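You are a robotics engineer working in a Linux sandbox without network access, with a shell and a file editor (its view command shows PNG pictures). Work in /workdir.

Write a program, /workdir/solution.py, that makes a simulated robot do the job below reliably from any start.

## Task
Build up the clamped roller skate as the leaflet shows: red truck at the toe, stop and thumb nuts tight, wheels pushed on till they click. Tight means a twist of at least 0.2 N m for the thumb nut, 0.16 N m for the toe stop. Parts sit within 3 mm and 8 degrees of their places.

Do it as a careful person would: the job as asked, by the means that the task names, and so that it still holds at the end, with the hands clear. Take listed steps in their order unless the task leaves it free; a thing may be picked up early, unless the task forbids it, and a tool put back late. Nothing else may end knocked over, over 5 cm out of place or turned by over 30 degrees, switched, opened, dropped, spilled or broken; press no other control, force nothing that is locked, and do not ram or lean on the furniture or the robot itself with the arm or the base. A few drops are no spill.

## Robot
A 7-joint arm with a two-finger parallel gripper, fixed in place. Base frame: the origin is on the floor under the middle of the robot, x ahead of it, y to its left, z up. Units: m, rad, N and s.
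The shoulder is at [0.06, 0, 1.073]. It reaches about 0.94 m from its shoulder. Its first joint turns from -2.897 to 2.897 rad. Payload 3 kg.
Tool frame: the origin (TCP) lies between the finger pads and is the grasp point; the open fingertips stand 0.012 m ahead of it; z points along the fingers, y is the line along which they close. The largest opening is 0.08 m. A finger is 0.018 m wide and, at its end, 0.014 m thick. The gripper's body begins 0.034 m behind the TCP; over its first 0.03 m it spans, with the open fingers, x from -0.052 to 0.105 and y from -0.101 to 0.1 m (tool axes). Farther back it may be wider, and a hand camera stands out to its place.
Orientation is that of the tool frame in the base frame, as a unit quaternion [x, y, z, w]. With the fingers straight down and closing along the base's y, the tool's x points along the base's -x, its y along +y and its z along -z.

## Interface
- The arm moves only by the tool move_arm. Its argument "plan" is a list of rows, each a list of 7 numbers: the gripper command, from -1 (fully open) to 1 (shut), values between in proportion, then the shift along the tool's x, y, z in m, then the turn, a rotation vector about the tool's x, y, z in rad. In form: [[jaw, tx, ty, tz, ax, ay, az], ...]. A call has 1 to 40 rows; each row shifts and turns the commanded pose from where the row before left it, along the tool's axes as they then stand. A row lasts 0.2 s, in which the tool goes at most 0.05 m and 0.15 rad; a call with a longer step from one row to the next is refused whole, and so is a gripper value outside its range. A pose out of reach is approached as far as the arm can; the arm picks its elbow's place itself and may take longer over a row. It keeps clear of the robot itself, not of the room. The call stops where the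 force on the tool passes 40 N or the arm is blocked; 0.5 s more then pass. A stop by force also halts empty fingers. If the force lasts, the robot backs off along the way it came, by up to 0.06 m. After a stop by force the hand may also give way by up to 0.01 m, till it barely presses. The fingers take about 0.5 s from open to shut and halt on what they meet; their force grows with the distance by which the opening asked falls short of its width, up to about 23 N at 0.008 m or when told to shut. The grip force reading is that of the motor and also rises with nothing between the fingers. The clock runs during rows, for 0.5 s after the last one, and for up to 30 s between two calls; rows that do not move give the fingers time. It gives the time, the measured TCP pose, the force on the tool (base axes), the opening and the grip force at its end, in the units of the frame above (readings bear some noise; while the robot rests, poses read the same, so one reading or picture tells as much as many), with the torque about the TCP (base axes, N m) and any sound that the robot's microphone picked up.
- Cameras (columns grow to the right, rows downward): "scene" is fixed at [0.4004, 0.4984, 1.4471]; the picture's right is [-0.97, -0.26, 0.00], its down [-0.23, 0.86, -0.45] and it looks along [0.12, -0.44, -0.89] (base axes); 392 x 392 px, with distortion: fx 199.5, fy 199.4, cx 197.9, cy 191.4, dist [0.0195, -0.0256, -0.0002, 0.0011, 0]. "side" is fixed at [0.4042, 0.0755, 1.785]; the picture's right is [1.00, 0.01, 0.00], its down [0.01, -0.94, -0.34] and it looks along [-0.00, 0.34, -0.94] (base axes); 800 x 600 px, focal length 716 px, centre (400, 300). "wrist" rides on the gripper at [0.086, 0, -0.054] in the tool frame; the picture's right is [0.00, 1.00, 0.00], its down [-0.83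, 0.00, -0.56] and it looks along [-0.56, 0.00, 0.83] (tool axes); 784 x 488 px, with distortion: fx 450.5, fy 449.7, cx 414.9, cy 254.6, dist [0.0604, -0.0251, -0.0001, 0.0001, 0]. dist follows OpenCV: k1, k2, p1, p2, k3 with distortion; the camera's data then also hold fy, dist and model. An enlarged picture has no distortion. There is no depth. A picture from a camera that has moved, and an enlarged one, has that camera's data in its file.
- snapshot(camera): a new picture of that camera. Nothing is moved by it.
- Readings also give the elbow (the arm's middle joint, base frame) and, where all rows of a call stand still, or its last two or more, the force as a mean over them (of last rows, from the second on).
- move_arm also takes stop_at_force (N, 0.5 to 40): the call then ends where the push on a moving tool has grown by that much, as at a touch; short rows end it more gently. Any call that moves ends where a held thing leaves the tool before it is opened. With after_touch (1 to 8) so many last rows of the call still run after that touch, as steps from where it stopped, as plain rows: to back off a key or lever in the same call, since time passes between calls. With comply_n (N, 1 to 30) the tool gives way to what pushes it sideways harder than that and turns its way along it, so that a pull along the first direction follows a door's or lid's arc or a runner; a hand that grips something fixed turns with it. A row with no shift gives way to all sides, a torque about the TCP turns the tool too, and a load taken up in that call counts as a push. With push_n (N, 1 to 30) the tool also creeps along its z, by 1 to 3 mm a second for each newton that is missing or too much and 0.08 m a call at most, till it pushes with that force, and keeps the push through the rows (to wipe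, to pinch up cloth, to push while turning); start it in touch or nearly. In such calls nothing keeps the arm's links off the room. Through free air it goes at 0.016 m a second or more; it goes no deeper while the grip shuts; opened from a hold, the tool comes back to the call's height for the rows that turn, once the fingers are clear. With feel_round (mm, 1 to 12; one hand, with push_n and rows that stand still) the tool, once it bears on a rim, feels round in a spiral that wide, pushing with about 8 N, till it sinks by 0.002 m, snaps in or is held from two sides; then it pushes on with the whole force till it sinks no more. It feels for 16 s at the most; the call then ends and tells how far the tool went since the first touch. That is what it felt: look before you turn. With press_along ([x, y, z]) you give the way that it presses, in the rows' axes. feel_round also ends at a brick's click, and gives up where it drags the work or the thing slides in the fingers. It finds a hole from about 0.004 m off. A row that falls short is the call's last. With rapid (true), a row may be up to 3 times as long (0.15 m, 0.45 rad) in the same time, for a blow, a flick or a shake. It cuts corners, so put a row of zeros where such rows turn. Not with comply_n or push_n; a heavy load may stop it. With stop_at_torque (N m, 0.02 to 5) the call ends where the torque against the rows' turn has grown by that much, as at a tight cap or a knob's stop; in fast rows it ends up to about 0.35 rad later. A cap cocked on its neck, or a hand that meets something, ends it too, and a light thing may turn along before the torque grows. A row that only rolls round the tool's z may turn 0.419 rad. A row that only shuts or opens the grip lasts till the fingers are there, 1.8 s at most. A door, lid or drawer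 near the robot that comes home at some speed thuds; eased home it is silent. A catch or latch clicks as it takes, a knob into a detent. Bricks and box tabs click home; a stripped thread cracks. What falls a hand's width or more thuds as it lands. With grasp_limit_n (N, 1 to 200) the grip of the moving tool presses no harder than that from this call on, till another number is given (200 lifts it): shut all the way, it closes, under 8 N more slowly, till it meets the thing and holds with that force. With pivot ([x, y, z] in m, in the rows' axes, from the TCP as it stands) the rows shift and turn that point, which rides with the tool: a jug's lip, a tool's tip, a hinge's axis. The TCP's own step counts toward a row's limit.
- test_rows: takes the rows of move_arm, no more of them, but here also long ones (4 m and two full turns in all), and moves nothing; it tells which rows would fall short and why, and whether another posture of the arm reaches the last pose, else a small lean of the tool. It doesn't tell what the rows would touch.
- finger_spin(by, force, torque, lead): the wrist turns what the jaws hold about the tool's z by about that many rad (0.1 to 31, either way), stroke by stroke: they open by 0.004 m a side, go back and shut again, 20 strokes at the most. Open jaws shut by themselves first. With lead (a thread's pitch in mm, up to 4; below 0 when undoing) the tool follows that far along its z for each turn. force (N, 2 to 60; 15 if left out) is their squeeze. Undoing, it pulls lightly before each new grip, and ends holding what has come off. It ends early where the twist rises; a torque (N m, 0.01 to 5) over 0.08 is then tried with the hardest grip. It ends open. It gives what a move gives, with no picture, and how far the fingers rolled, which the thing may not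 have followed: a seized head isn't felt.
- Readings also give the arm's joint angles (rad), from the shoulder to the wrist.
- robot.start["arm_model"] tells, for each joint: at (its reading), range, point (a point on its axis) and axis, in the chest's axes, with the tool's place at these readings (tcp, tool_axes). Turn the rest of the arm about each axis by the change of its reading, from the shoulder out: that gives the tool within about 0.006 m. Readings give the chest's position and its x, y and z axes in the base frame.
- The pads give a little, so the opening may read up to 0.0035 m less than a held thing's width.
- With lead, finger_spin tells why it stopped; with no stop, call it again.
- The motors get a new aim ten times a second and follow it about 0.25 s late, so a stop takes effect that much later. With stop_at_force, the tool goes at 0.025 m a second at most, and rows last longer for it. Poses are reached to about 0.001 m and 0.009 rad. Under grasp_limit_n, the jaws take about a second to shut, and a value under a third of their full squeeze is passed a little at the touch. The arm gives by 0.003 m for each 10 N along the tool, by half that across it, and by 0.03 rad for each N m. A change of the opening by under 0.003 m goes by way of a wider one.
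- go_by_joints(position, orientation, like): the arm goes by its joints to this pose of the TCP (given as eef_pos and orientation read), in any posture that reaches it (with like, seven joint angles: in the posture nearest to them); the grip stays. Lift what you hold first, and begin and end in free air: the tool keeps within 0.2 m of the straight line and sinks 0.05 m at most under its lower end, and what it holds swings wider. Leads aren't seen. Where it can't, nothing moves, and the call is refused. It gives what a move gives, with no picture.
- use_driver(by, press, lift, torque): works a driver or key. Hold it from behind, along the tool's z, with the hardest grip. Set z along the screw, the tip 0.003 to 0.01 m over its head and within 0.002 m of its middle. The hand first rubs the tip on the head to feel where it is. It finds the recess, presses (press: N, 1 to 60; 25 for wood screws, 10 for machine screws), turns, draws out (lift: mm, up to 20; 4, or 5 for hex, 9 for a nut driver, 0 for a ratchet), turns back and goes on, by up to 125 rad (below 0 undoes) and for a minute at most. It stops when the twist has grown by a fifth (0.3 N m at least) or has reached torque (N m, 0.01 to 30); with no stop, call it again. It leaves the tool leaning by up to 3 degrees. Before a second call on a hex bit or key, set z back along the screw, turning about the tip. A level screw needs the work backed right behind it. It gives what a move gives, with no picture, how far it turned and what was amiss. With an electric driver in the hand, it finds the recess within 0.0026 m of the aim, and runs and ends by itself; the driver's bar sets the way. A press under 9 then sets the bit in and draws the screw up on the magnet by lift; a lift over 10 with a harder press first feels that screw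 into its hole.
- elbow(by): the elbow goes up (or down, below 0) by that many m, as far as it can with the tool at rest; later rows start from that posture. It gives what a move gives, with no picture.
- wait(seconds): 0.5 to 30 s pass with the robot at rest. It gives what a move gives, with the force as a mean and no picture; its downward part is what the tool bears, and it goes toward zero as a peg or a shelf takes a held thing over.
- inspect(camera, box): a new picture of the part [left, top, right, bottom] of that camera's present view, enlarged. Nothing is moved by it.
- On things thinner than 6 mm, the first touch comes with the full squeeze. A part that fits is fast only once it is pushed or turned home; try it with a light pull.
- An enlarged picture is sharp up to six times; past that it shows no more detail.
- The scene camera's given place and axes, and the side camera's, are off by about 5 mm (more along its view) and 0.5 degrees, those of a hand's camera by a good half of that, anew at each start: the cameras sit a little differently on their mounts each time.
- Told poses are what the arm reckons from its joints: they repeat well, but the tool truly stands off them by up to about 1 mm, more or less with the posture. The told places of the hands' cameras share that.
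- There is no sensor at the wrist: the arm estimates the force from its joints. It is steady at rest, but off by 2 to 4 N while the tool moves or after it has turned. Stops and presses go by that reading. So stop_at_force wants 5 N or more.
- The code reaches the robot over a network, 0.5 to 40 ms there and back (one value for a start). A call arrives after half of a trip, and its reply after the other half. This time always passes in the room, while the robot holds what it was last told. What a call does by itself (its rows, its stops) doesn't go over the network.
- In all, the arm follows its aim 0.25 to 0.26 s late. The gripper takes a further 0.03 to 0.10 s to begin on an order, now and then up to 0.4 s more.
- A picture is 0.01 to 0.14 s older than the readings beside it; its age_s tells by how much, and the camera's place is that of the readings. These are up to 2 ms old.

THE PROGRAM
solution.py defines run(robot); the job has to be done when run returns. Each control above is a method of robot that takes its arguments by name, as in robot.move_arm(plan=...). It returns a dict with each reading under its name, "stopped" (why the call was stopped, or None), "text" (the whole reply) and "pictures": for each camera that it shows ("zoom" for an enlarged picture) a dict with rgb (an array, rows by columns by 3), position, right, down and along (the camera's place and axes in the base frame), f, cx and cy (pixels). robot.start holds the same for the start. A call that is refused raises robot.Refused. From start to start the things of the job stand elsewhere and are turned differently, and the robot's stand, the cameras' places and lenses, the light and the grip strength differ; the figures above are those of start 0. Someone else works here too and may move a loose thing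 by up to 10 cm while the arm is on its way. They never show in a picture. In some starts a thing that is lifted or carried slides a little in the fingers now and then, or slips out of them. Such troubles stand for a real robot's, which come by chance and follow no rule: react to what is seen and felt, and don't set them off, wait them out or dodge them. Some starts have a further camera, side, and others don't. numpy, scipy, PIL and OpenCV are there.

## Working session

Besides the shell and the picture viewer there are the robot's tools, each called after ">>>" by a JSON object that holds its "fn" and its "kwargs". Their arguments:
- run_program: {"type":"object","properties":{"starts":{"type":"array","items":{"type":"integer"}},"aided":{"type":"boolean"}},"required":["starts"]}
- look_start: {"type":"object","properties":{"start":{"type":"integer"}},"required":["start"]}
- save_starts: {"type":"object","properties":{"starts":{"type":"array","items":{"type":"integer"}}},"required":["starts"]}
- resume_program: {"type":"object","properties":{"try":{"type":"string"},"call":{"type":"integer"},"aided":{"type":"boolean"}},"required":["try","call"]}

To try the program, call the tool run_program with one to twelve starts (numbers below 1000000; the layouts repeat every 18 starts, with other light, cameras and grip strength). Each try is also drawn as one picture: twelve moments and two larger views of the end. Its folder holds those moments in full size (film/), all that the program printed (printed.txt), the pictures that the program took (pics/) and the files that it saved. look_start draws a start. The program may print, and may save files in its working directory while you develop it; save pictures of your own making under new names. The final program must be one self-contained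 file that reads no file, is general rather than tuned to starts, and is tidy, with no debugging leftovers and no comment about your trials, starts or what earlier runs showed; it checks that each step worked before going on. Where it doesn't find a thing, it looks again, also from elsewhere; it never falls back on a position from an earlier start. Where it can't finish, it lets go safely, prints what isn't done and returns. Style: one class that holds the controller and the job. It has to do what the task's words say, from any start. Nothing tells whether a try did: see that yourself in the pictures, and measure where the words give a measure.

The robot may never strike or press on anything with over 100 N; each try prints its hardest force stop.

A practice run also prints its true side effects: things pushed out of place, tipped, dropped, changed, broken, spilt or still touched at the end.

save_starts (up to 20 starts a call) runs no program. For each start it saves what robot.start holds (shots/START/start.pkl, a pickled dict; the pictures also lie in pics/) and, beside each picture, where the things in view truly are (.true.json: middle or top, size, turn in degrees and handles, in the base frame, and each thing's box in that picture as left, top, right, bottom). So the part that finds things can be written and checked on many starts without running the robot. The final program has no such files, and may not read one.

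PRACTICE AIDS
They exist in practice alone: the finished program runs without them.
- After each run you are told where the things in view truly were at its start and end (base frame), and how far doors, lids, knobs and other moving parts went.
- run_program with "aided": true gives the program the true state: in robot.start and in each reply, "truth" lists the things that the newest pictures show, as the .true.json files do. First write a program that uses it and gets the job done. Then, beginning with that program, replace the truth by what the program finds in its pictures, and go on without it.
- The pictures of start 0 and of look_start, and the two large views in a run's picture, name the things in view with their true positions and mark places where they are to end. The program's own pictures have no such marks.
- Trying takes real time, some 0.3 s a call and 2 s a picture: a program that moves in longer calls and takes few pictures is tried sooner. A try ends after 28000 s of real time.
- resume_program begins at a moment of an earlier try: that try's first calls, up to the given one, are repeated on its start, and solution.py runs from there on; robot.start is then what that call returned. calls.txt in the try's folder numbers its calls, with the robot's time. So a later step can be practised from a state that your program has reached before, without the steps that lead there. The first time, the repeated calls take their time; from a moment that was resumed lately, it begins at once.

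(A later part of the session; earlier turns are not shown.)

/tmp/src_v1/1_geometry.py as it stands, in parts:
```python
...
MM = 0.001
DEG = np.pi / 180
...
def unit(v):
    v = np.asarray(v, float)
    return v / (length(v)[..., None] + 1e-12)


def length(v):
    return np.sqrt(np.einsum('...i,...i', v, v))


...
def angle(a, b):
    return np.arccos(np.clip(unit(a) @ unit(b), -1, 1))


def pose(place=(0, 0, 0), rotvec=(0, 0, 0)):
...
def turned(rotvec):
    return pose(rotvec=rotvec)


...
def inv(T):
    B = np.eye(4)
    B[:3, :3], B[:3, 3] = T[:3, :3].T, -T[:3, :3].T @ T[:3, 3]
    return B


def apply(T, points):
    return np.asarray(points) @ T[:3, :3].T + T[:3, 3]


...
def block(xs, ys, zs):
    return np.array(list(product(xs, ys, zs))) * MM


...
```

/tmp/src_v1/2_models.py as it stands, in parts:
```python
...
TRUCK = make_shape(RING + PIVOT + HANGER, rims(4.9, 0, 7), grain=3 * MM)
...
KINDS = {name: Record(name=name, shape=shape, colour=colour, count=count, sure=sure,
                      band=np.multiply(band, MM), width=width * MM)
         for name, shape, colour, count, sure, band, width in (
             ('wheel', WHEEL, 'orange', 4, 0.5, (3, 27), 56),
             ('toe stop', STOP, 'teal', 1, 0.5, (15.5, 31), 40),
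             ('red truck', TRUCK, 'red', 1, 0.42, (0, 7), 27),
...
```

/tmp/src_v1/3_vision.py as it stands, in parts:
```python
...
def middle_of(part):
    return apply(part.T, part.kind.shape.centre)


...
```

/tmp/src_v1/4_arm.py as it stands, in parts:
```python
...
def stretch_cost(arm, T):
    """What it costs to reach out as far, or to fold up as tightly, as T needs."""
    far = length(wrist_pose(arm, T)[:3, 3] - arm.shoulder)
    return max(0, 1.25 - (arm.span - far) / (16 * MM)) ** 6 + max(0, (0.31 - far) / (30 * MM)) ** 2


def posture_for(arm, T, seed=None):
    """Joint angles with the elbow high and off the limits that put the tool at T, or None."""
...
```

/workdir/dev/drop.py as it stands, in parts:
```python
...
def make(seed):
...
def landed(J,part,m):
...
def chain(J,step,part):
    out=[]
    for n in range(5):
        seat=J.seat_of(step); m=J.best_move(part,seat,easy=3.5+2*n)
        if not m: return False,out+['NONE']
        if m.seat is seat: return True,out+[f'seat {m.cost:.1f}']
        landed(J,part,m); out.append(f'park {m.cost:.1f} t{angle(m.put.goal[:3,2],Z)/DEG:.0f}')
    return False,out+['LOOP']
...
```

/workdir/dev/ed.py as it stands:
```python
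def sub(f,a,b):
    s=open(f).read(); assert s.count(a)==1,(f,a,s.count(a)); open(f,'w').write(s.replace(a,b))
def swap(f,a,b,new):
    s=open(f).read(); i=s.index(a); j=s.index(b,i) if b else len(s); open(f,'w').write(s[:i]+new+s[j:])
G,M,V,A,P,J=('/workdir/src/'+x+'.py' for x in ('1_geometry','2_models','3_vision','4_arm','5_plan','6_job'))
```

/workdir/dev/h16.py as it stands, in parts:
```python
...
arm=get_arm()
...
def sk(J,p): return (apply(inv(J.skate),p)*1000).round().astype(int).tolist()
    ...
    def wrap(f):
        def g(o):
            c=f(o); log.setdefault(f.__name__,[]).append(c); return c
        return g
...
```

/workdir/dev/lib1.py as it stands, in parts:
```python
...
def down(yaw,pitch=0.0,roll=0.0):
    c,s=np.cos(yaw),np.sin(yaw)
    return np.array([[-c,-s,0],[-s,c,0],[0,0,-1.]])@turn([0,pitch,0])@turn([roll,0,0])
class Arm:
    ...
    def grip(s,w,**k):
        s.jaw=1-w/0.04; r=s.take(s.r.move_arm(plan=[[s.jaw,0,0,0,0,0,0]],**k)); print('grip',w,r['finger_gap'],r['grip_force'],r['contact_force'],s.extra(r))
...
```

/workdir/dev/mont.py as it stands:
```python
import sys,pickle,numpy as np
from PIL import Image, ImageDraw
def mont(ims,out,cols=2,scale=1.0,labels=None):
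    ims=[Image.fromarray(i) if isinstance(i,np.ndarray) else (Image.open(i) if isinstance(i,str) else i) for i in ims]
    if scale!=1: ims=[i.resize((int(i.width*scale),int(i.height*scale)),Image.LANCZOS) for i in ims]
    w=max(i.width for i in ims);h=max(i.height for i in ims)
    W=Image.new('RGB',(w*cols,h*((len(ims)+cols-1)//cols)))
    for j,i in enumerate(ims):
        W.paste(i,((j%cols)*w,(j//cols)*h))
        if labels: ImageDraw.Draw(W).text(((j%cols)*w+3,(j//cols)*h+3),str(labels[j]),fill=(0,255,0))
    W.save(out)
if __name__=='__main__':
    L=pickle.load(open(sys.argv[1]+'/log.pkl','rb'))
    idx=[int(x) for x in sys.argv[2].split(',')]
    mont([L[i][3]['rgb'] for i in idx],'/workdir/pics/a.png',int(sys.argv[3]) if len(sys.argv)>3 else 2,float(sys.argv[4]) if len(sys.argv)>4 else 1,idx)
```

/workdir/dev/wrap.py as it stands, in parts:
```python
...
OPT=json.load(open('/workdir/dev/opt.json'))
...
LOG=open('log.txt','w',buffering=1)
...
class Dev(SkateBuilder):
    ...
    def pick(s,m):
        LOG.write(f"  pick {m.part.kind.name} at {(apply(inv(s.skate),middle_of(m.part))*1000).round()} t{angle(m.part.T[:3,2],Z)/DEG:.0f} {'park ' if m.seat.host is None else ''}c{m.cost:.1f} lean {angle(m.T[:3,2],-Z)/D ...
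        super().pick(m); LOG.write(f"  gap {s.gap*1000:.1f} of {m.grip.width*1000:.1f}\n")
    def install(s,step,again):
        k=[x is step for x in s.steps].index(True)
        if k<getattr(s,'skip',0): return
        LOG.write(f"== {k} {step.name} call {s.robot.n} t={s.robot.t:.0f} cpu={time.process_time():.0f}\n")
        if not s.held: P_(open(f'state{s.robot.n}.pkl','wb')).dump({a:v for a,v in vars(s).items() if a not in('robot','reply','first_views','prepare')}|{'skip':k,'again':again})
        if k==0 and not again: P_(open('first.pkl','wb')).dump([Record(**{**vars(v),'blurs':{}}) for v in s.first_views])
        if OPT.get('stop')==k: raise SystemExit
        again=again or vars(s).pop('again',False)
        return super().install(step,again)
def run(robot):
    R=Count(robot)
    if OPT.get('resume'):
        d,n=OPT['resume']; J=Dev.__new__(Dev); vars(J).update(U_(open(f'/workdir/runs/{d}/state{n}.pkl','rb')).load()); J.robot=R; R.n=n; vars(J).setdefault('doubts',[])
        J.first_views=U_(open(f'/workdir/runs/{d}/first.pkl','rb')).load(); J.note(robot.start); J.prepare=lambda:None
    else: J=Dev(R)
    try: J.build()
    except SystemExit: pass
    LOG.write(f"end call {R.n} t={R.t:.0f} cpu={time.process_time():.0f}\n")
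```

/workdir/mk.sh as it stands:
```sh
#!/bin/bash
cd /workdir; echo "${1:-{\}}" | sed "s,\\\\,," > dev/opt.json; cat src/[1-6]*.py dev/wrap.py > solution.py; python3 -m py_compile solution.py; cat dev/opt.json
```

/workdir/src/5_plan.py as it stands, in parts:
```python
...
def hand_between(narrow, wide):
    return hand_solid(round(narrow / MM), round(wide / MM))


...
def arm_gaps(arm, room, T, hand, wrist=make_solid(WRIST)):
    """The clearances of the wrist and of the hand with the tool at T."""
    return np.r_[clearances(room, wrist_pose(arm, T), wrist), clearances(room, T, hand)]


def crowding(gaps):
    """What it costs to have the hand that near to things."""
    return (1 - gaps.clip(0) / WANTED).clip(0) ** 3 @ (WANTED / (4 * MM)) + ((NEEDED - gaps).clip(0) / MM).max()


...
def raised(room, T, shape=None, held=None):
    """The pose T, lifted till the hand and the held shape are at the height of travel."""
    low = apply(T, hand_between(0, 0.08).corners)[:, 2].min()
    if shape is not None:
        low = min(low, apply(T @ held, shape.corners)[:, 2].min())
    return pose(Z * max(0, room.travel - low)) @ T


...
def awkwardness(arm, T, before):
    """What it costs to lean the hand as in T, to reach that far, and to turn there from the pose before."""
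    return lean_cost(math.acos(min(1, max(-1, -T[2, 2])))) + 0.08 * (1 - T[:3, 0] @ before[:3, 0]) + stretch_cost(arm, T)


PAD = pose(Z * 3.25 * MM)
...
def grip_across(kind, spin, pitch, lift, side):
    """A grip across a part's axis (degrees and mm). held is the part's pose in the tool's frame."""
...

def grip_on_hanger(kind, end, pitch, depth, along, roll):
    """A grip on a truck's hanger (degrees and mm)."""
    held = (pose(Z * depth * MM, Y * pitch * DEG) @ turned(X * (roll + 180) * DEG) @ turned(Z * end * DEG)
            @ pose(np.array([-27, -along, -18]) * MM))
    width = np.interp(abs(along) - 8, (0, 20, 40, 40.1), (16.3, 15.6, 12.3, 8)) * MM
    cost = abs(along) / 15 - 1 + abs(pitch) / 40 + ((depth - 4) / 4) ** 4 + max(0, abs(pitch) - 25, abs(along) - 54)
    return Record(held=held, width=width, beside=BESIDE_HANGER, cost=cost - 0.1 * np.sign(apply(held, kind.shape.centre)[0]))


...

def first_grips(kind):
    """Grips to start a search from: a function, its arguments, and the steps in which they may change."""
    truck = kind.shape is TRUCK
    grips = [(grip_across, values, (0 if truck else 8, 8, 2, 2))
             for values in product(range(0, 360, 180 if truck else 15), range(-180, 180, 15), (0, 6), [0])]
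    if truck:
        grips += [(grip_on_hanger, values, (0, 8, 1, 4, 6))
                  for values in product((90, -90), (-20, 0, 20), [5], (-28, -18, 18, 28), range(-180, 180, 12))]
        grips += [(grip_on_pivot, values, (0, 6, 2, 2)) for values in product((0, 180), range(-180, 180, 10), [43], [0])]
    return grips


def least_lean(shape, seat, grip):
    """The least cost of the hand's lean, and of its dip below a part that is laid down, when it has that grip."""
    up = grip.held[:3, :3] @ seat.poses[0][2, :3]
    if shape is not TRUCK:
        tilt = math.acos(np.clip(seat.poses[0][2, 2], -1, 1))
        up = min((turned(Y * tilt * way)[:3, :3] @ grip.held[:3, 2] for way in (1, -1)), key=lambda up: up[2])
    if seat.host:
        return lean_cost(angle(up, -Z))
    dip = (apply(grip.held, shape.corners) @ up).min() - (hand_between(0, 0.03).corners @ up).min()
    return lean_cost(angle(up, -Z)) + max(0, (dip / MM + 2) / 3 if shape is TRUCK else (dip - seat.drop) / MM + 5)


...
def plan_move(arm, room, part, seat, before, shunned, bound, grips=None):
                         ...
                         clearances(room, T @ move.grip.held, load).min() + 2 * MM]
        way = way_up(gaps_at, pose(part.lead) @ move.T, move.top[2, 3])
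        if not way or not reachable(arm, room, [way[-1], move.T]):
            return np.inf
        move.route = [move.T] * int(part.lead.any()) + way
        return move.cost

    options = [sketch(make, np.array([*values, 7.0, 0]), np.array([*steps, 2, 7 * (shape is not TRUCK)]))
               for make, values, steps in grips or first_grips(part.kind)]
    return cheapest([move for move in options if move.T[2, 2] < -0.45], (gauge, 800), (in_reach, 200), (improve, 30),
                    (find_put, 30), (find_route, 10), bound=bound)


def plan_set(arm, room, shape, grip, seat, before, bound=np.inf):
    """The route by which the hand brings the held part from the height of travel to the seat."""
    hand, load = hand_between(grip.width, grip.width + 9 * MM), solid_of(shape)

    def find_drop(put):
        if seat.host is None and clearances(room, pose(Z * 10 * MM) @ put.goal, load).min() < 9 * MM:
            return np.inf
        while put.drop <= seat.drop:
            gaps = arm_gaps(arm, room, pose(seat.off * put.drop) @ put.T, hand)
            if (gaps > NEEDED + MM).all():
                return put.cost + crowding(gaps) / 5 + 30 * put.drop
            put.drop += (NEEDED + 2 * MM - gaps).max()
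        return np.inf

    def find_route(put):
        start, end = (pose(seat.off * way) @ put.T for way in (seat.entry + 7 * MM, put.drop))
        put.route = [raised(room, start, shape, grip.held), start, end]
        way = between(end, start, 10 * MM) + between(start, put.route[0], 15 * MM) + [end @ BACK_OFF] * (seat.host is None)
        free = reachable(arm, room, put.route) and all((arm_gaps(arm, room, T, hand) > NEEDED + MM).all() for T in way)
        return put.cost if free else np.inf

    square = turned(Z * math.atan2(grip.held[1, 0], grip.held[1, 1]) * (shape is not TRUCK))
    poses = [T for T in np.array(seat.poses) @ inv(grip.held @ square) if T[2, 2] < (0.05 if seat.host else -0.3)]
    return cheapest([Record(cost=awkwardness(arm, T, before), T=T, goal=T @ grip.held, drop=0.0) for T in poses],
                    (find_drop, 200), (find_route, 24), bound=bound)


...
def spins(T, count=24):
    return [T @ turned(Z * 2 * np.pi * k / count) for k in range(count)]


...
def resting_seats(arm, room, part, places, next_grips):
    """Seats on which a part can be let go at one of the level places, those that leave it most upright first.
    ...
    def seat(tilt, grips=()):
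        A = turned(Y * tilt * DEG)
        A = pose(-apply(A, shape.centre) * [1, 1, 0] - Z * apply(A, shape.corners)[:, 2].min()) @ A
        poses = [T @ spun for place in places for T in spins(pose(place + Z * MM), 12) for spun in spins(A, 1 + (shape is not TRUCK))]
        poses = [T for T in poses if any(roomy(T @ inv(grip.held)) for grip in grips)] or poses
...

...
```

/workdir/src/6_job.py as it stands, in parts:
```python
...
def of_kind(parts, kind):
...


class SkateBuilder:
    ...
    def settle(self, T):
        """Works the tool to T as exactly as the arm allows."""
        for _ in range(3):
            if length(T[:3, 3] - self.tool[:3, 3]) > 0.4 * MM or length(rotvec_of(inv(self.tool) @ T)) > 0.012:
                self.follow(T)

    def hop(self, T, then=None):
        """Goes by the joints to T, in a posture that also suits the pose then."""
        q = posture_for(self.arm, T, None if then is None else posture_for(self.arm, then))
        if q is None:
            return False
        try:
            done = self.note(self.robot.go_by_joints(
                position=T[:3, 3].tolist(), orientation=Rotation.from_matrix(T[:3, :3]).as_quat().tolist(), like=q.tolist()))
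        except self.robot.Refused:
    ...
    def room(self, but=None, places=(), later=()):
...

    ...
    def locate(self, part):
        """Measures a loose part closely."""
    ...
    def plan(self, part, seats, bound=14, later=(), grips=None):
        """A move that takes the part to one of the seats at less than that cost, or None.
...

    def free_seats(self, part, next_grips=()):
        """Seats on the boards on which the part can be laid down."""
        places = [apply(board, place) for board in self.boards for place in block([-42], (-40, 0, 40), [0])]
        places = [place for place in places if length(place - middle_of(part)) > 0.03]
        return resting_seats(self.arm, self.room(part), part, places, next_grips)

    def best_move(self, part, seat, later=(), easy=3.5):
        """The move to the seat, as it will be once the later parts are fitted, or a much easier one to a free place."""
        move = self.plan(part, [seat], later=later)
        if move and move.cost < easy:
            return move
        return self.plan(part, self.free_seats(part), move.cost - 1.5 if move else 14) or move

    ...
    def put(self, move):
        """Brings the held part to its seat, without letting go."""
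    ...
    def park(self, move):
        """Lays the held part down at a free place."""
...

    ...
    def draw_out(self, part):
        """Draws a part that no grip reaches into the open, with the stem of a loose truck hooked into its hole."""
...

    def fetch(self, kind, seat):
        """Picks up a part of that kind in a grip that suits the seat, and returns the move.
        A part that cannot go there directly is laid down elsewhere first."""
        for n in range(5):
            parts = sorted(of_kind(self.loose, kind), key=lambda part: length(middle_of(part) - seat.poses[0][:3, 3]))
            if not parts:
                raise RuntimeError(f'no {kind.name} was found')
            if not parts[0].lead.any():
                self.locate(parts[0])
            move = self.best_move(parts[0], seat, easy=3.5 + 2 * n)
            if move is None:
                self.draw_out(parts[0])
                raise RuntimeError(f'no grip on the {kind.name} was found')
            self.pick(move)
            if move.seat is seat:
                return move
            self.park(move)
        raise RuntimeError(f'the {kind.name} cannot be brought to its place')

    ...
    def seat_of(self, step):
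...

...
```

```bash
cd /workdir/dev; cat > e44.py <<'P'
from ed import *
sub(P,'''def grip_on_hanger(''','''def grip_on_ends(kind, side, spin, x, z):
    """A grip on the two ends of a round part (degrees and mm)."""
    width = np.ptp(kind.shape.corners[:, 2])
    held = PAD @ pose(np.array([x, 0, z]) * MM, X * side * DEG) @ pose(-Z * width / 2, Z * spin * DEG)
    return Record(held=held, width=width, beside=None, cost=1.5 + (math.hypot(x, z) / 6) ** 4)


def grip_on_hanger(''')
swap(P,'def first_grips','def least_lean','''def first_grips(kind, seat):
    """Grips to start a search from: a function, its arguments, and the steps in which they may change."""
    truck = kind.shape is TRUCK
    grips = [(grip_across, values, (0 if truck else 8, 8, 2, 2))
             for values in product(range(0, 360, 180 if truck else 15), range(-180, 180, 15), (0, 6), [0])]
    if truck:
        grips += [(grip_on_hanger, values, (0, 8, 1, 4, 6))
                  for values in product((90, -90), (-20, 0, 20), [5], (-28, -18, 18, 28), range(-180, 180, 12))]
        grips += [(grip_on_pivot, values, (0, 6, 2, 2)) for values in product((0, 180), range(-180, 180, 10), [43], [0])]
    elif seat.host is None:
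        grips += [(grip_on_ends, values, (0, 6, 2, 2)) for values in product((90, -90), range(0, 360, 10), [0], [4])]
    return grips


''')
sub(P,"grips or first_grips(part.kind)]","grips or first_grips(part.kind, seat)]")
swap(P,"    up = grip.held[:3, :3] @ seat.poses[0][2, :3]","    if seat.host:\n        return lean_cost",'''    up, axis = grip.held[:3, :3] @ seat.poses[0][2, :3], grip.held[:3, 2]
    if shape is not TRUCK:
        up = axis * (up @ axis) + unit(axis * axis[2] - Z + X * 1e-6) * length(seat.poses[0][2, :2])
''')
sub(P,'''    square = turned(Z * math.atan2(grip.held[1, 0], grip.held[1, 1]) * (shape is not TRUCK))
''','''    level = grip.held[1] + grip.held[0] * grip.held[1, 2]
    square = turned(Z * math.atan2(-level[0], level[1]) * (shape is not TRUCK))
''')
swap(J,'    def free_seats','    def best_move','''    def free_seats(self, part, next_grips=(), away_from=()):
        """Seats on the boards on which the part can be laid down."""
        places = [apply(board, place) for board in self.boards for place in block([-42], (-40, 0, 40), [0])]
        places = [place for place in places if length(place - middle_of(part)) > 0.03
                  and all(length(place - middle_of(other)) > 0.15 for other in away_from)]
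        return resting_seats(self.arm, self.room(part), part, places, next_grips)

''')
sub(J,'''    def fetch(self, kind, seat):''','''    def free_up(self, part):
        """Moves a loose neighbour away that keeps all grips off the part, or else draws the part out."""
        everything = sorted(self.loose, key=lambda other: length(middle_of(other) - middle_of(part)))
        near = [other for other in everything[1:] if length(middle_of(other) - middle_of(part)) < 0.15]
        self.loose = [part] + everything[len(near) + 1:]
        helps = near and self.plan(part, self.free_seats(part))
        self.loose = everything
        for other in near if helps else []:
            self.locate(other)
            if self.shift(other, self.free_seats(other, away_from=[part])):
                return
        self.doubts.append(middle_of(part))
        self.draw_out(part)

    def fetch(self, kind, seat):''')
sub(J,'''            parts = sorted(of_kind(self.loose, kind), key=lambda part: length(middle_of(part) - seat.poses[0][:3, 3]))
''','''            parts = sorted(of_kind(self.loose, kind), key=lambda part: length(middle_of(part) - seat.poses[0][:3, 3])
                           + any(length(middle_of(part) - at) < 0.02 for at in self.doubts))
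''')
sub(J,"                self.draw_out(parts[0])\n","                self.free_up(parts[0])\n")
P
python3 e44.py; cd ..; python3 - <<'P'
s=open('/workdir/dev/drop.py').read()
s=s.replace("        if not m: return False,out+['NONE']","""        for _ in range(3):
            if m: break
            moved=[]
            def shift(o,seats):
                mm=J.plan(o,seats)
                if mm: landed(J,o,mm); moved.append(o); out.append(f'away {o.kind.name} {mm.cost:.1f}')
                return bool(mm)
            J.shift,J.locate,J.draw_out=shift,lambda p:0,lambda p:0; J.free_up(part)
            if not moved: break
            m=J.best_move(part,seat,easy=3.5+2*n)
        if not m: return False,out+['NONE']
        if m.make is grip_on_ends: out.append('ends')""")
open('/workdir/dev/drop.py','w').write(s)
P
python3 - <<'P'
import sys; sys.path.insert(0,'/workdir/dev')
from h import *
for g in (grip_across(KINDS['thumb nut'],37,50,2,0),grip_on_ends(KINDS['thumb nut'],90,37,0,0),grip_on_ends(KINDS['thumb nut'],-90,200,0,0)):
    level=g.held[1]+g.held[0]*g.held[1,2]; print((g.held@turned(Z*math.atan2(-level[0],level[1]))).round(3)[:3])
P
(timeout 560 python3 dev/drop.py "82,125,196,200,123,190" > /tmp/d1a.txt 2>&1 & timeout 560 python3 dev/drop.py "14,57,16,106,56,19,68" > /tmp/d1b.txt 2>&1; wait); cat /tmp/d1?.txt
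```

```text
[[-0.643 -0.    -0.766  0.009]
 [-0.     1.     0.     0.   ]
 [ 0.766 -0.    -0.643  0.011]]
[[-0.    -1.     0.     0.   ]
 [ 0.     0.    -1.     0.008]
 [ 1.     0.     0.     0.003]]
[[ 0.     1.     0.     0.   ]
 [-0.     0.     1.    -0.008]
 [ 1.    -0.     0.     0.003]]
ok   82 L10 s12 thumb nut t90 [-100, 57, -109] ends | park 4.0 t90 | seat 3.2 69s
FAIL 125 L17 s7 yellow cushion t100 [-57, 49, -111] NONE 45s
ok   196 L16 s4 blue cushion t90 [85, 106, -118] ends | park 2.4 t90 | seat 3.8 19s
ok   200 L2 s0 toe stop t96 [149, -77, -109] ends | park 2.0 t90 | seat 3.5 20s
ok   123 L15 s0 toe stop t96 [69, -280, -101] park 5.8 t108 | seat 3.2 21s
FAIL 190 L10 s5 red truck t-154 [182, -188, -114] NONE 17s
ok   14 L14 s2 washer t0 [-106, 173, -120] away wheel 0.4 | seat 3.1 41s
ok   57 L3 s1 washer t0 [88, 140, -120] away silver truck 1.1 | seat 1.4 63s
FAIL 16 L16 s9 washer t0 [122, -82, -128] NONE 15s
FAIL 106 L16 s9 washer t0 [120, -267, -120] NONE 2s
FAIL 56 L2 s6 silver truck t-154 [186, 110, -114] NONE 6s
ok   19 L1 s10 washer t0 [-72, 49, -120] away wheel 0.4 | seat 9.4 85s
ok   68 L14 s8 yellow cushion t180 [168, -256, -124] park 6.0 t90 | park 0.7 t90 | park 3.4 t25 | seat 0.9 60s
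```

```bash
cd /workdir; cat > dev/de.py <<'P'
from drop import *
import h as H
for seed in sys.argv[1:]:
    J,step,part,name=make(int(seed)); print(name, (inv(J.skate)@part.T)[:3,:3].round(2).tolist(), 'leaflet',sk(J,J.tall[2][1][:3,3]),'shoulder',sk(J,J.arm.shoulder))
    room=J.room(part); seat=J.free_seats(part)[-1]; out=[]
    for make_,values,steps in first_grips(part.kind,seat):
        g=make_(part.kind,*values); T=part.T@inv(g.held)
        if T[2,2]>-.45: continue
        hand=hand_between(g.width,g.width+.01); gaps=arm_gaps(J.arm,room,T,hand)
        out.append((round(g.cost+crowding(gaps)+awkwardness(J.arm,T,J.tool),1),make_.__name__,values,round(g.cost,1),round(stretch_cost(J.arm,T),1),round(stretch_cost(J.arm,raised(room,T,part.kind.shape,g.held)),1),round(angle(T[:3,2],-Z)/DEG),(gaps*1000).round().astype(int).tolist(),posture_for(J.arm,T) is not None))
    for o in sorted(out)[:5]: print('  ',*o)
P
python3 dev/de.py 190 56 16 106 214 131 125
```

```text
190 L10 s5 red truck t-154 [182, -188, -114] [[0.81, -0.44, 0.39], [-0.39, -0.9, -0.19], [0.44, -0.0, -0.9]] leaflet [252, -68, -128] shoulder [-570, 185, 204]
   15.5 grip_across (180, 165, 0, 0) 2.8 0.3 0.3 11 [-6, 10, 4, 10, 10, 10, 10, 10, 10, -1, 10, -1, 8] True
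   15.7 grip_across (0, -165, 0, 0) 2.8 0.3 0.3 11 [-6, 10, 4, 10, 10, 10, 10, 10, 10, -1, 8, -1, 10] True
   17.0 grip_on_pivot (180, 0, 43, 0) 2.7 0.0 0.0 26 [-10, 10, 10, 10, 10, 10, 10, 10, 10, 10, 10, 10, 10] True
   17.1 grip_on_pivot (0, 0, 43, 0) 2.7 0.0 0.0 26 [-10, 10, 10, 10, 10, 10, 10, 10, 10, 10, 10, 10, 10] True
   18.2 grip_on_hanger (-90, 20, 5, -18, -180) 0.6 0.8 0.0 32 [10, 10, -10, 10, 10, 10, 10, 5, 10, -12, 3, 3, 10] True
56 L2 s6 silver truck t-154 [186, 110, -114] [[0.85, 0.31, 0.42], [0.28, -0.95, 0.14], [0.44, -0.0, -0.9]] leaflet [247, 30, -128] shoulder [-571, -214, 204]
   19.8 grip_on_hanger (-90, -20, 5, -18, -180) 0.6 0.0 0 32 [-9, 10, -7, 10, 10, 10, 10, 10, 10, -12, 3, 3, 10] True
   20.3 grip_on_hanger (90, 20, 5, -18, -180) 0.8 0.0 0 32 [-9, 10, -7, 10, 10, 10, 10, 5, 8, 3, 10, -12, 3] True
   20.5 grip_on_hanger (-90, -20, 5, -28, -180) 1.3 0.1 0 32 [-4, 10, -7, 10, 10, 10, 10, 10, 10, -12, 3, 3, 10] True
   21.0 grip_on_hanger (90, 20, 5, -28, -180) 1.5 0.1 0 32 [-4, 10, -7, 10, 10, 10, 10, 5, 8, 3, 10, -12, 3] True
   30.4 grip_on_hanger (-90, 0, 5, -28, -180) 0.8 0 0 26 [-22, 10, 1, 10, 10, 10, 10, 10, 10, -10, 6, 5, 10] True
16 L16 s9 washer t0 [122, -82, -128] [[0.58, 0.81, -0.0], [-0.81, 0.58, 0.0], [0.0, 0.0, 1.0]] leaflet [222, -18, -128] shoulder [-620, 236, 203]
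   16.9 grip_across (75, -45, 6, 0) 0.4 1.6 0.0 45 [10, 10, 1, -1, 10, 10, 10, 10, 10, -4, 1, -6, 6] True
   19.0 grip_across (75, -30, 6, 0) 0.4 0.6 0.1 30 [6, 10, -8, 6, 10, 10, -2, 10, 10, -4, 3, -7, 7] True
   19.2 grip_across (255, 30, 6, 0) 0.4 0.6 0.1 30 [6, 10, -8, 10, 5, 10, 10, -4, 6, -7, 7, -4, 3] True
   21.2 grip_across (75, -45, 0, 0) 0.3 2.5 0.0 45 [10, 10, 4, -6, 10, 9, 10, 10, 10, -10, -4, -10, 2] True
   22.3 grip_across (255, 30, 0, 0) 0.3 0.9 0.1 30 [2, 10, -7, 10, 5, 10, 10, -8, 5, -10, 3, -10, -1] True
106 L16 s9 washer t0 [120, -267, -120] [[0.08, -1.0, -0.0], [1.0, 0.08, 0.0], [-0.0, -0.0, 1.0]] leaflet [222, -18, -128] shoulder [-620, 236, 203]
   37.8 grip_across (285, -45, 6, 0) 0.4 22.4 0 45 [5, 10, -7, 4, 10, 10, 10, 10, 10, -1, 7, -3, 2] False
   40.8 grip_across (300, -45, 6, 0) 0.4 6.5 0 45 [-22, 10, -4, -5, 10, 10, 10, 10, 10, -2, 7, -2, 6] False
   43.2 grip_across (120, 45, 6, 0) 0.4 6.5 0 45 [-22, 10, -4, 10, 10, 10, 10, -17, -3, -2, 6, -2, 7] False
   45.7 grip_across (300, -45, 0, 0) 0.3 10.8 0 45 [-22, 10, -9, -4, 10, 10, 10, 10, 10, -4, 2, -7, 2] False
   47.9 grip_across (315, -45, 6, 0) 0.4 23.4 0 45 [-2, 10, -2, -12, 10, 10, 10, 10, 10, -1, 7, -3, 7] False
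214 L16 s0 toe stop t180 [181, -270, -113] [[0.04, 1.0, 0.0], [1.0, -0.04, -0.0], [-0.0, 0.0, -1.0]] leaflet [222, -18, -128] shoulder [-620, 236, 203]
   9675.8 grip_across (240, 135, 0, 0) 0.3 9645.0 167.5 45 [-18, 10, 9, -2, 10, 10, 0, 10, 10, -2, 10, -2, 10] False
   9682.5 grip_across (60, -135, 0, 0) 0.3 9645.0 205.3 45 [-18, 10, 9, 10, 10, 10, 0, -23, -9, -2, 10, -2, 10] False
   11226.8 grip_across (240, 135, 6, 0) 0.4 11195.8 167.5 45 [-18, 10, 7, -4, 10, 6, -4, 10, 10, -8, 5, -8, 5] False
   11239.6 grip_across (60, -135, 6, 0) 0.4 11195.8 205.3 45 [-18, 10, 7, 10, 10, 6, -5, -29, -9, -8, 5, -8, 5] False
   13564.2 grip_across (255, 135, 0, 0) 0.3 13553.5 332.3 45 [10, 10, 10, -2, 10, 7, 2, 10, 10, -2, 10, -2, 10] False
131 L5 s7 yellow cushion t180 [179, -31, -124] [[-0.68, 0.73, 0.0], [0.73, 0.68, -0.0], [-0.0, 0.0, -1.0]] leaflet [199, 121, -127] shoulder [-570, 35, 203]
   27.3 grip_across (285, 120, 0, 0) 0.3 0 0 60 [8, 8, -12, -13, 10, 10, 1, 10, 10, -6, 0, -4, 3] True
   30.4 grip_across (300, 120, 0, 0) 0.3 0 0 60 [10, 10, -16, -13, 10, 10, -1, 10, 10, -7, -7, -4, 3] True
   30.8 grip_across (165, -165, 0, 0) 0.3 0.0 1.1 15 [9, 10, -20, 10, 10, 10, -15, 10, 8, -3, 10, -6, -6] True
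   30.9 grip_across (315, 135, 0, 0) 0.3 0.1 0.0 45 [10, 10, -20, 1, 10, 10, 10, 10, 10, -5, -10, -4, 8] True
   31.2 grip_across (300, 135, 0, 0) 0.3 0 0 45 [2, 10, -19, 1, 10, 10, 6, 10, 10, -6, -5, -4, 7] True
125 L17 s7 yellow cushion t100 [-57, 49, -111] [[0.12, 0.71, -0.69], [0.12, -0.7, -0.7], [-0.98, -0.0, -0.17]] leaflet [227, 10, -127] shoulder [-464, 317, 204]
   21.7 grip_on_ends (-90, 220, 0, 4) 1.7 0 1.3 51 [10, 10, -7, 6, 10, 10, 4, -7, -4, -2, 2, 2, 10] False
   28.7 grip_across (195, -150, 0, 0) 0.3 0 0 51 [10, 10, -7, 5, 10, 10, -14, -12, -10, 2, 9, -4, 2] True
   29.0 grip_across (150, -135, 0, 0) 0.3 0 0 43 [10, 10, -20, 8, 10, 10, 10, 8, 10, -8, 6, 0, -1] True
   29.0 grip_on_ends (-90, 230, 0, 4) 1.7 0 0.6 41 [10, 10, -15, 10, 10, 10, 10, -11, -9, -1, -1, 2, 10] False
   29.2 grip_across (150, -135, 6, 0) 0.4 0 0 43 [10, 10, -20, 9, 10, 10, 10, 6, 10, -8, 5, -2, -4] True
```

```bash
cd /workdir/dev; cat > e45.py <<'P'
from ed import *
W='/workdir/dev/wrap.py'
sub(W,"        again=again or vars(s).pop('again',False)\n","""        again=again or vars(s).pop('again',False)
        if not again and str(k) in OPT.get('mess',{}):
            sp=s.seat_of(step).poses[0][:3,3]; part=min(of_kind(s.loose,step.kind),key=lambda p:length(middle_of(p)-sp)); sh=part.kind.shape
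            for tilt in OPT['mess'][str(k)]:
                s.locate(part); ends=tilt<0; A=turned(Y*abs(tilt)*DEG); A=pose(-apply(A,sh.centre)*[1,1,0]-Z*apply(A,sh.corners)[:,2].min())@A
                pl=[apply(b,p) for b in s.boards for p in block([-42],(-40,0,40),[0])]
                seat=Record(poses=[T@B for p in pl for T in spins(pose(p+Z*MM),12) for B in spins(A,2)],off=Z,entry=.01,drop=.008,host=None)
                m=s.plan(part,[seat],grips=[g for g in first_grips(part.kind,seat) if g[0] is grip_on_ends] if ends else None)
                LOG.write(f"  MESS {tilt} {bool(m)} now t{angle(part.T[:3,2],Z)/DEG:.0f}\\n")
                if m: s.pick(m); s.park(m)
            LOG.write("  MESS done\\n")
""")
sub(W,"{'park ' if m.seat.host is None else ''}","{f'park{angle(m.put.goal[:3,2],Z)/DEG:.0f} {m.make.__name__[5:]} ' if m.seat.host is None else ''}")
P
python3 e45.py; cd ..; ./mk.sh '{"mess":{"3":[90,-90],"7":[90,150],"8":[90,-100],"11":[90,150],"12":[90,-90],"13":[90],"14":[20]}}'
```

```text
{"mess":{"3":[90,-90],"7":[90,150],"8":[90,-100],"11":[90,150],"12":[90,-90],"13":[90],"14":[20]}}
```

>>> {"fn": "run_program", "kwargs": {"starts": [9000,9003,9007,9012]}}

```text
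start 9000: the program ran to its end; ended at 2647 s after 1143 calls; force stops 0; side effects: none; picture: runs/031_start9000/film.png
truly, at the start (base frame, m): cushion washer middle [0.4, 0.502, 0.76], turned -45.0 degrees; blue barrel cushion middle [0.369, 0.269, 0.746], turned 153.0 degrees; silver skate truck middle [0.485, 0.531, 0.757], turned 54.0 degrees; yellow cone cushion middle [0.439, 0.668, 0.752], turned -169.0 degrees; cushion washer middle [0.361, 0.541, 0.76], turned -45.0 degrees; cushion washer middle [0.638, 0.304, 0.76], turned -60.0 degrees; blue barrel cushion middle [0.698, 0.381, 0.752], turned -86.0 degrees; red skate truck middle [0.731, 0.295, 0.771], turned -60.0 degrees; yellow cone cushion middle [0.394, 0.217, 0.746], turned -32.0 degrees; cushion washer middle [0.666, 0.257, 0.76], turned -60.0 degrees; thumb nut middle [0.182, 0.555, 0.748], turned -36.0 degrees; skate wheel middle [0.23, 0.466, 0.776], turned 45.0 degrees; skate wheel middle [0.286, 0.409, 0.776], turned 45.0 degrees; thumb nut middle [0.621, 0.114, 0.753], turned 31.0 degrees; skate wheel middle [0.519, 0.218, 0.776], turned 30.0 degrees; skate wheel middle [0.56, 0.149, 0.776], turned 30.0 degrees
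truly, at the end (base frame, m): cushion washer middle [0.522, 0.412, 0.882], turned -46.0 degrees; blue barrel cushion middle [0.521, 0.411, 0.89], turned 159.0 degrees; silver skate truck middle [0.444, 0.334, 0.9], turned 134.0 degrees; yellow cone cushion middle [0.456, 0.345, 0.909], turned -35.0 degrees; cushion washer middle [0.521, 0.411, 0.918], turned -107.0 degrees; cushion washer middle [0.455, 0.345, 0.882], turned -54.0 degrees; blue barrel cushion middle [0.455, 0.345, 0.89], turned -62.0 degrees; red skate truck middle [0.533, 0.424, 0.9], turned -46.0 degrees; yellow cone cushion middle [0.521, 0.412, 0.909], turned -22.0 degrees; cushion washer middle [0.456, 0.345, 0.918], turned -61.0 degrees; thumb nut middle [0.455, 0.345, 0.928], turned -49.0 degrees; skate wheel middle [0.397, 0.366, 0.914], turned 44.0 degrees; skate wheel middle [0.579, 0.391, 0.914], turned 43.0 degrees; thumb nut middle [0.522, 0.412, 0.928], turned 56.0 degrees; skate wheel middle [0.503, 0.471, 0.914], turned -138.0 degrees; skate wheel middle [0.475, 0.286, 0.914], turned 44.0 degrees
silver truck at the heel: the silver truck is not in its place
thumb nut at the heel: the way to the thumb nut is blocked
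The skate is built up.

start 9003: the program ran to its end; ended at 2553 s after 1137 calls; force stops 0; side effects: none; picture: runs/031_start9003/film.png
truly, at the start (base frame, m): cushion washer middle [0.685, 0.354, 0.76], turned -90.0 degrees; blue barrel cushion middle [0.664, 0.559, 0.746], turned -139.0 degrees; silver skate truck middle [0.769, 0.311, 0.757], turned 61.0 degrees; yellow cone cushion middle [0.471, 0.19, 0.746], turned -18.0 degrees; cushion washer middle [0.685, 0.409, 0.76], turned -90.0 degrees; cushion washer middle [0.684, 0.078, 0.76], turned -92.0 degrees; blue barrel cushion middle [0.651, 0.163, 0.754], turned -58.0 degrees; red skate truck middle [0.768, 0.123, 0.757], turned -136.0 degrees; yellow cone cushion middle [0.763, -0.029, 0.754], turned -27.0 degrees; cushion washer middle [0.682, 0.023, 0.76], turned -92.0 degrees; thumb nut middle [0.652, 0.487, 0.756], turned 63.0 degrees; skate wheel middle [0.539, 0.45, 0.776], turned 0.0 degrees; skate wheel middle [0.539, 0.37, 0.776], turned 0.0 degrees; thumb nut middle [0.557, -0.094, 0.748], turned 77.0 degrees; skate wheel middle [0.537, 0.069, 0.776], turned -2.0 degrees; skate wheel middle [0.534, -0.011, 0.776], turned -2.0 degrees
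truly, at the end (base frame, m): cushion washer middle [0.71, 0.222, 0.882], turned -78.0 degrees; blue barrel cushion middle [0.616, 0.222, 0.89], turned -162.0 degrees; silver skate truck middle [0.599, 0.222, 0.9], turned 89.0 degrees; yellow cone cushion middle [0.709, 0.222, 0.909], turned 56.0 degrees; cushion washer middle [0.71, 0.222, 0.918], turned -71.0 degrees; cushion washer middle [0.616, 0.222, 0.882], turned -96.0 degrees; blue barrel cushion middle [0.71, 0.223, 0.89], turned -92.0 degrees; red skate truck middle [0.727, 0.222, 0.9], turned -91.0 degrees; yellow cone cushion middle [0.617, 0.222, 0.909], turned 8.0 degrees; cushion washer middle [0.617, 0.222, 0.918], turned -106.0 degrees; thumb nut middle [0.71, 0.222, 0.928], turned 65.0 degrees; skate wheel middle [0.59, 0.277, 0.914], turned -1.0 degrees; skate wheel middle [0.739, 0.277, 0.914], turned -1.0 degrees; thumb nut middle [0.616, 0.222, 0.928], turned 39.0 degrees; skate wheel middle [0.736, 0.167, 0.914], turned -1.0 degrees; skate wheel middle [0.588, 0.166, 0.914], turned -1.0 degrees
yellow cushion at the toe: the grip missed the yellow cushion
The skate is built up.

start 9007: the program ran to its end; ended at 2398 s after 1123 calls; force stops 0; side effects: none; picture: runs/031_start9007/film.png
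truly, at the start (base frame, m): cushion washer middle [0.651, 0.145, 0.76], turned -84.0 degrees; blue barrel cushion middle [0.791, -0.047, 0.746], turned 105.0 degrees; silver skate truck middle [0.777, 0.169, 0.762], turned -175.0 degrees; yellow cone cushion middle [0.453, 0.075, 0.746], turned -174.0 degrees; cushion washer middle [0.645, 0.199, 0.76], turned -84.0 degrees; cushion washer middle [0.631, -0.194, 0.76], turned -84.0 degrees; blue barrel cushion middle [0.437, -0.135, 0.746], turned 73.0 degrees; red skate truck middle [0.712, -0.241, 0.771], turned -84.0 degrees; yellow cone cushion middle [0.575, -0.114, 0.746], turned 69.0 degrees; cushion washer middle [0.636, -0.249, 0.76], turned -84.0 degrees; thumb nut middle [0.53, 0.282, 0.751], turned -59.0 degrees; skate wheel middle [0.495, 0.224, 0.776], turned 6.0 degrees; skate wheel middle [0.504, 0.144, 0.776], turned 6.0 degrees; thumb nut middle [0.556, -0.303, 0.756], turned -48.0 degrees; skate wheel middle [0.487, -0.224, 0.776], turned 6.0 degrees; skate wheel middle [0.495, -0.304, 0.776], turned 6.0 degrees
truly, at the end (base frame, m): cushion washer middle [0.566, -0.028, 0.882], turned -70.0 degrees; blue barrel cushion middle [0.66, -0.027, 0.89], turned -142.0 degrees; silver skate truck middle [0.55, -0.028, 0.9], turned 88.0 degrees; yellow cone cushion middle [0.659, -0.027, 0.909], turned -104.0 degrees; cushion washer middle [0.567, -0.028, 0.918], turned -58.0 degrees; cushion washer middle [0.659, -0.028, 0.882], turned -72.0 degrees; blue barrel cushion middle [0.565, -0.028, 0.89], turned 73.0 degrees; red skate truck middle [0.676, -0.028, 0.9], turned -92.0 degrees; yellow cone cushion middle [0.567, -0.028, 0.909], turned 58.0 degrees; cushion washer middle [0.659, -0.027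, 0.918], turned -107.0 degrees; thumb nut middle [0.566, -0.028, 0.928], turned -98.0 degrees; skate wheel middle [0.54, 0.028, 0.914], turned -1.0 degrees; skate wheel middle [0.689, 0.027, 0.914], turned -2.0 degrees; thumb nut middle [0.66, -0.028, 0.928], turned -175.0 degrees; skate wheel middle [0.686, -0.083, 0.914], turned 178.0 degrees; skate wheel middle [0.537, -0.083, 0.914], turned -2.0 degrees
The skate is built up.

start 9012: the program ran to its end; ended at 2440 s after 1102 calls; force stops 0; side effects: none; picture: runs/031_start9012/film.png
truly, at the start (base frame, m): cushion washer middle [0.123, 0.466, 0.76], turned -1.0 degrees; blue barrel cushion middle [0.153, 0.58, 0.754], turned 172.0 degrees; silver skate truck middle [0.069, 0.543, 0.771], turned -1.0 degrees; yellow cone cushion middle [0.175, 0.513, 0.746], turned -19.0 degrees; cushion washer middle [0.068, 0.467, 0.76], turned -1.0 degrees; cushion washer middle [0.407, 0.476, 0.76], turned 2.0 degrees; blue barrel cushion middle [0.641, 0.404, 0.746], turned 157.0 degrees; red skate truck middle [0.448, 0.637, 0.757], turned 167.0 degrees; yellow cone cushion middle [0.214, 0.416, 0.754], turned -144.0 degrees; cushion washer middle [0.462, 0.479, 0.76], turned 2.0 degrees; thumb nut middle [-0.009, 0.427, 0.756], turned 48.0 degrees; skate wheel middle [0.025, 0.322, 0.776], turned 89.0 degrees; skate wheel middle [0.105, 0.32, 0.776], turned 89.0 degrees; thumb nut middle [0.544, 0.403, 0.756], turned -104.0 degrees; skate wheel middle [0.428, 0.331, 0.776], turned 92.0 degrees; skate wheel middle [0.508, 0.334, 0.776], turned 92.0 degrees
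truly, at the end (base frame, m): cushion washer middle [0.278, 0.416, 0.882], turned 3.0 degrees; blue barrel cushion middle [0.278, 0.51, 0.89], turned -67.0 degrees; silver skate truck middle [0.278, 0.4, 0.9], turned 178.0 degrees; yellow cone cushion middle [0.278, 0.509, 0.909], turned 38.0 degrees; cushion washer middle [0.279, 0.416, 0.918], turned 10.0 degrees; cushion washer middle [0.278, 0.51, 0.882], turned -7.0 degrees; blue barrel cushion middle [0.278, 0.416, 0.89], turned 156.0 degrees; red skate truck middle [0.279, 0.526, 0.9], turned 0.0 degrees; yellow cone cushion middle [0.278, 0.416, 0.909], turned 107.0 degrees; cushion washer middle [0.278, 0.509, 0.918], turned -60.0 degrees; thumb nut middle [0.278, 0.416, 0.928], turned 64.0 degrees; skate wheel middle [0.223, 0.391, 0.914], turned -92.0 degrees; skate wheel middle [0.223, 0.537, 0.914], turned -90.0 degrees; thumb nut middle [0.278, 0.51, 0.928], turned -62.0 degrees; skate wheel middle [0.334, 0.537, 0.914], turned -90.0 degrees; skate wheel middle [0.333, 0.387, 0.914], turned 88.0 degrees
yellow cushion at the toe: the yellow cushion has slid in the fingers
The skate is built up.
```

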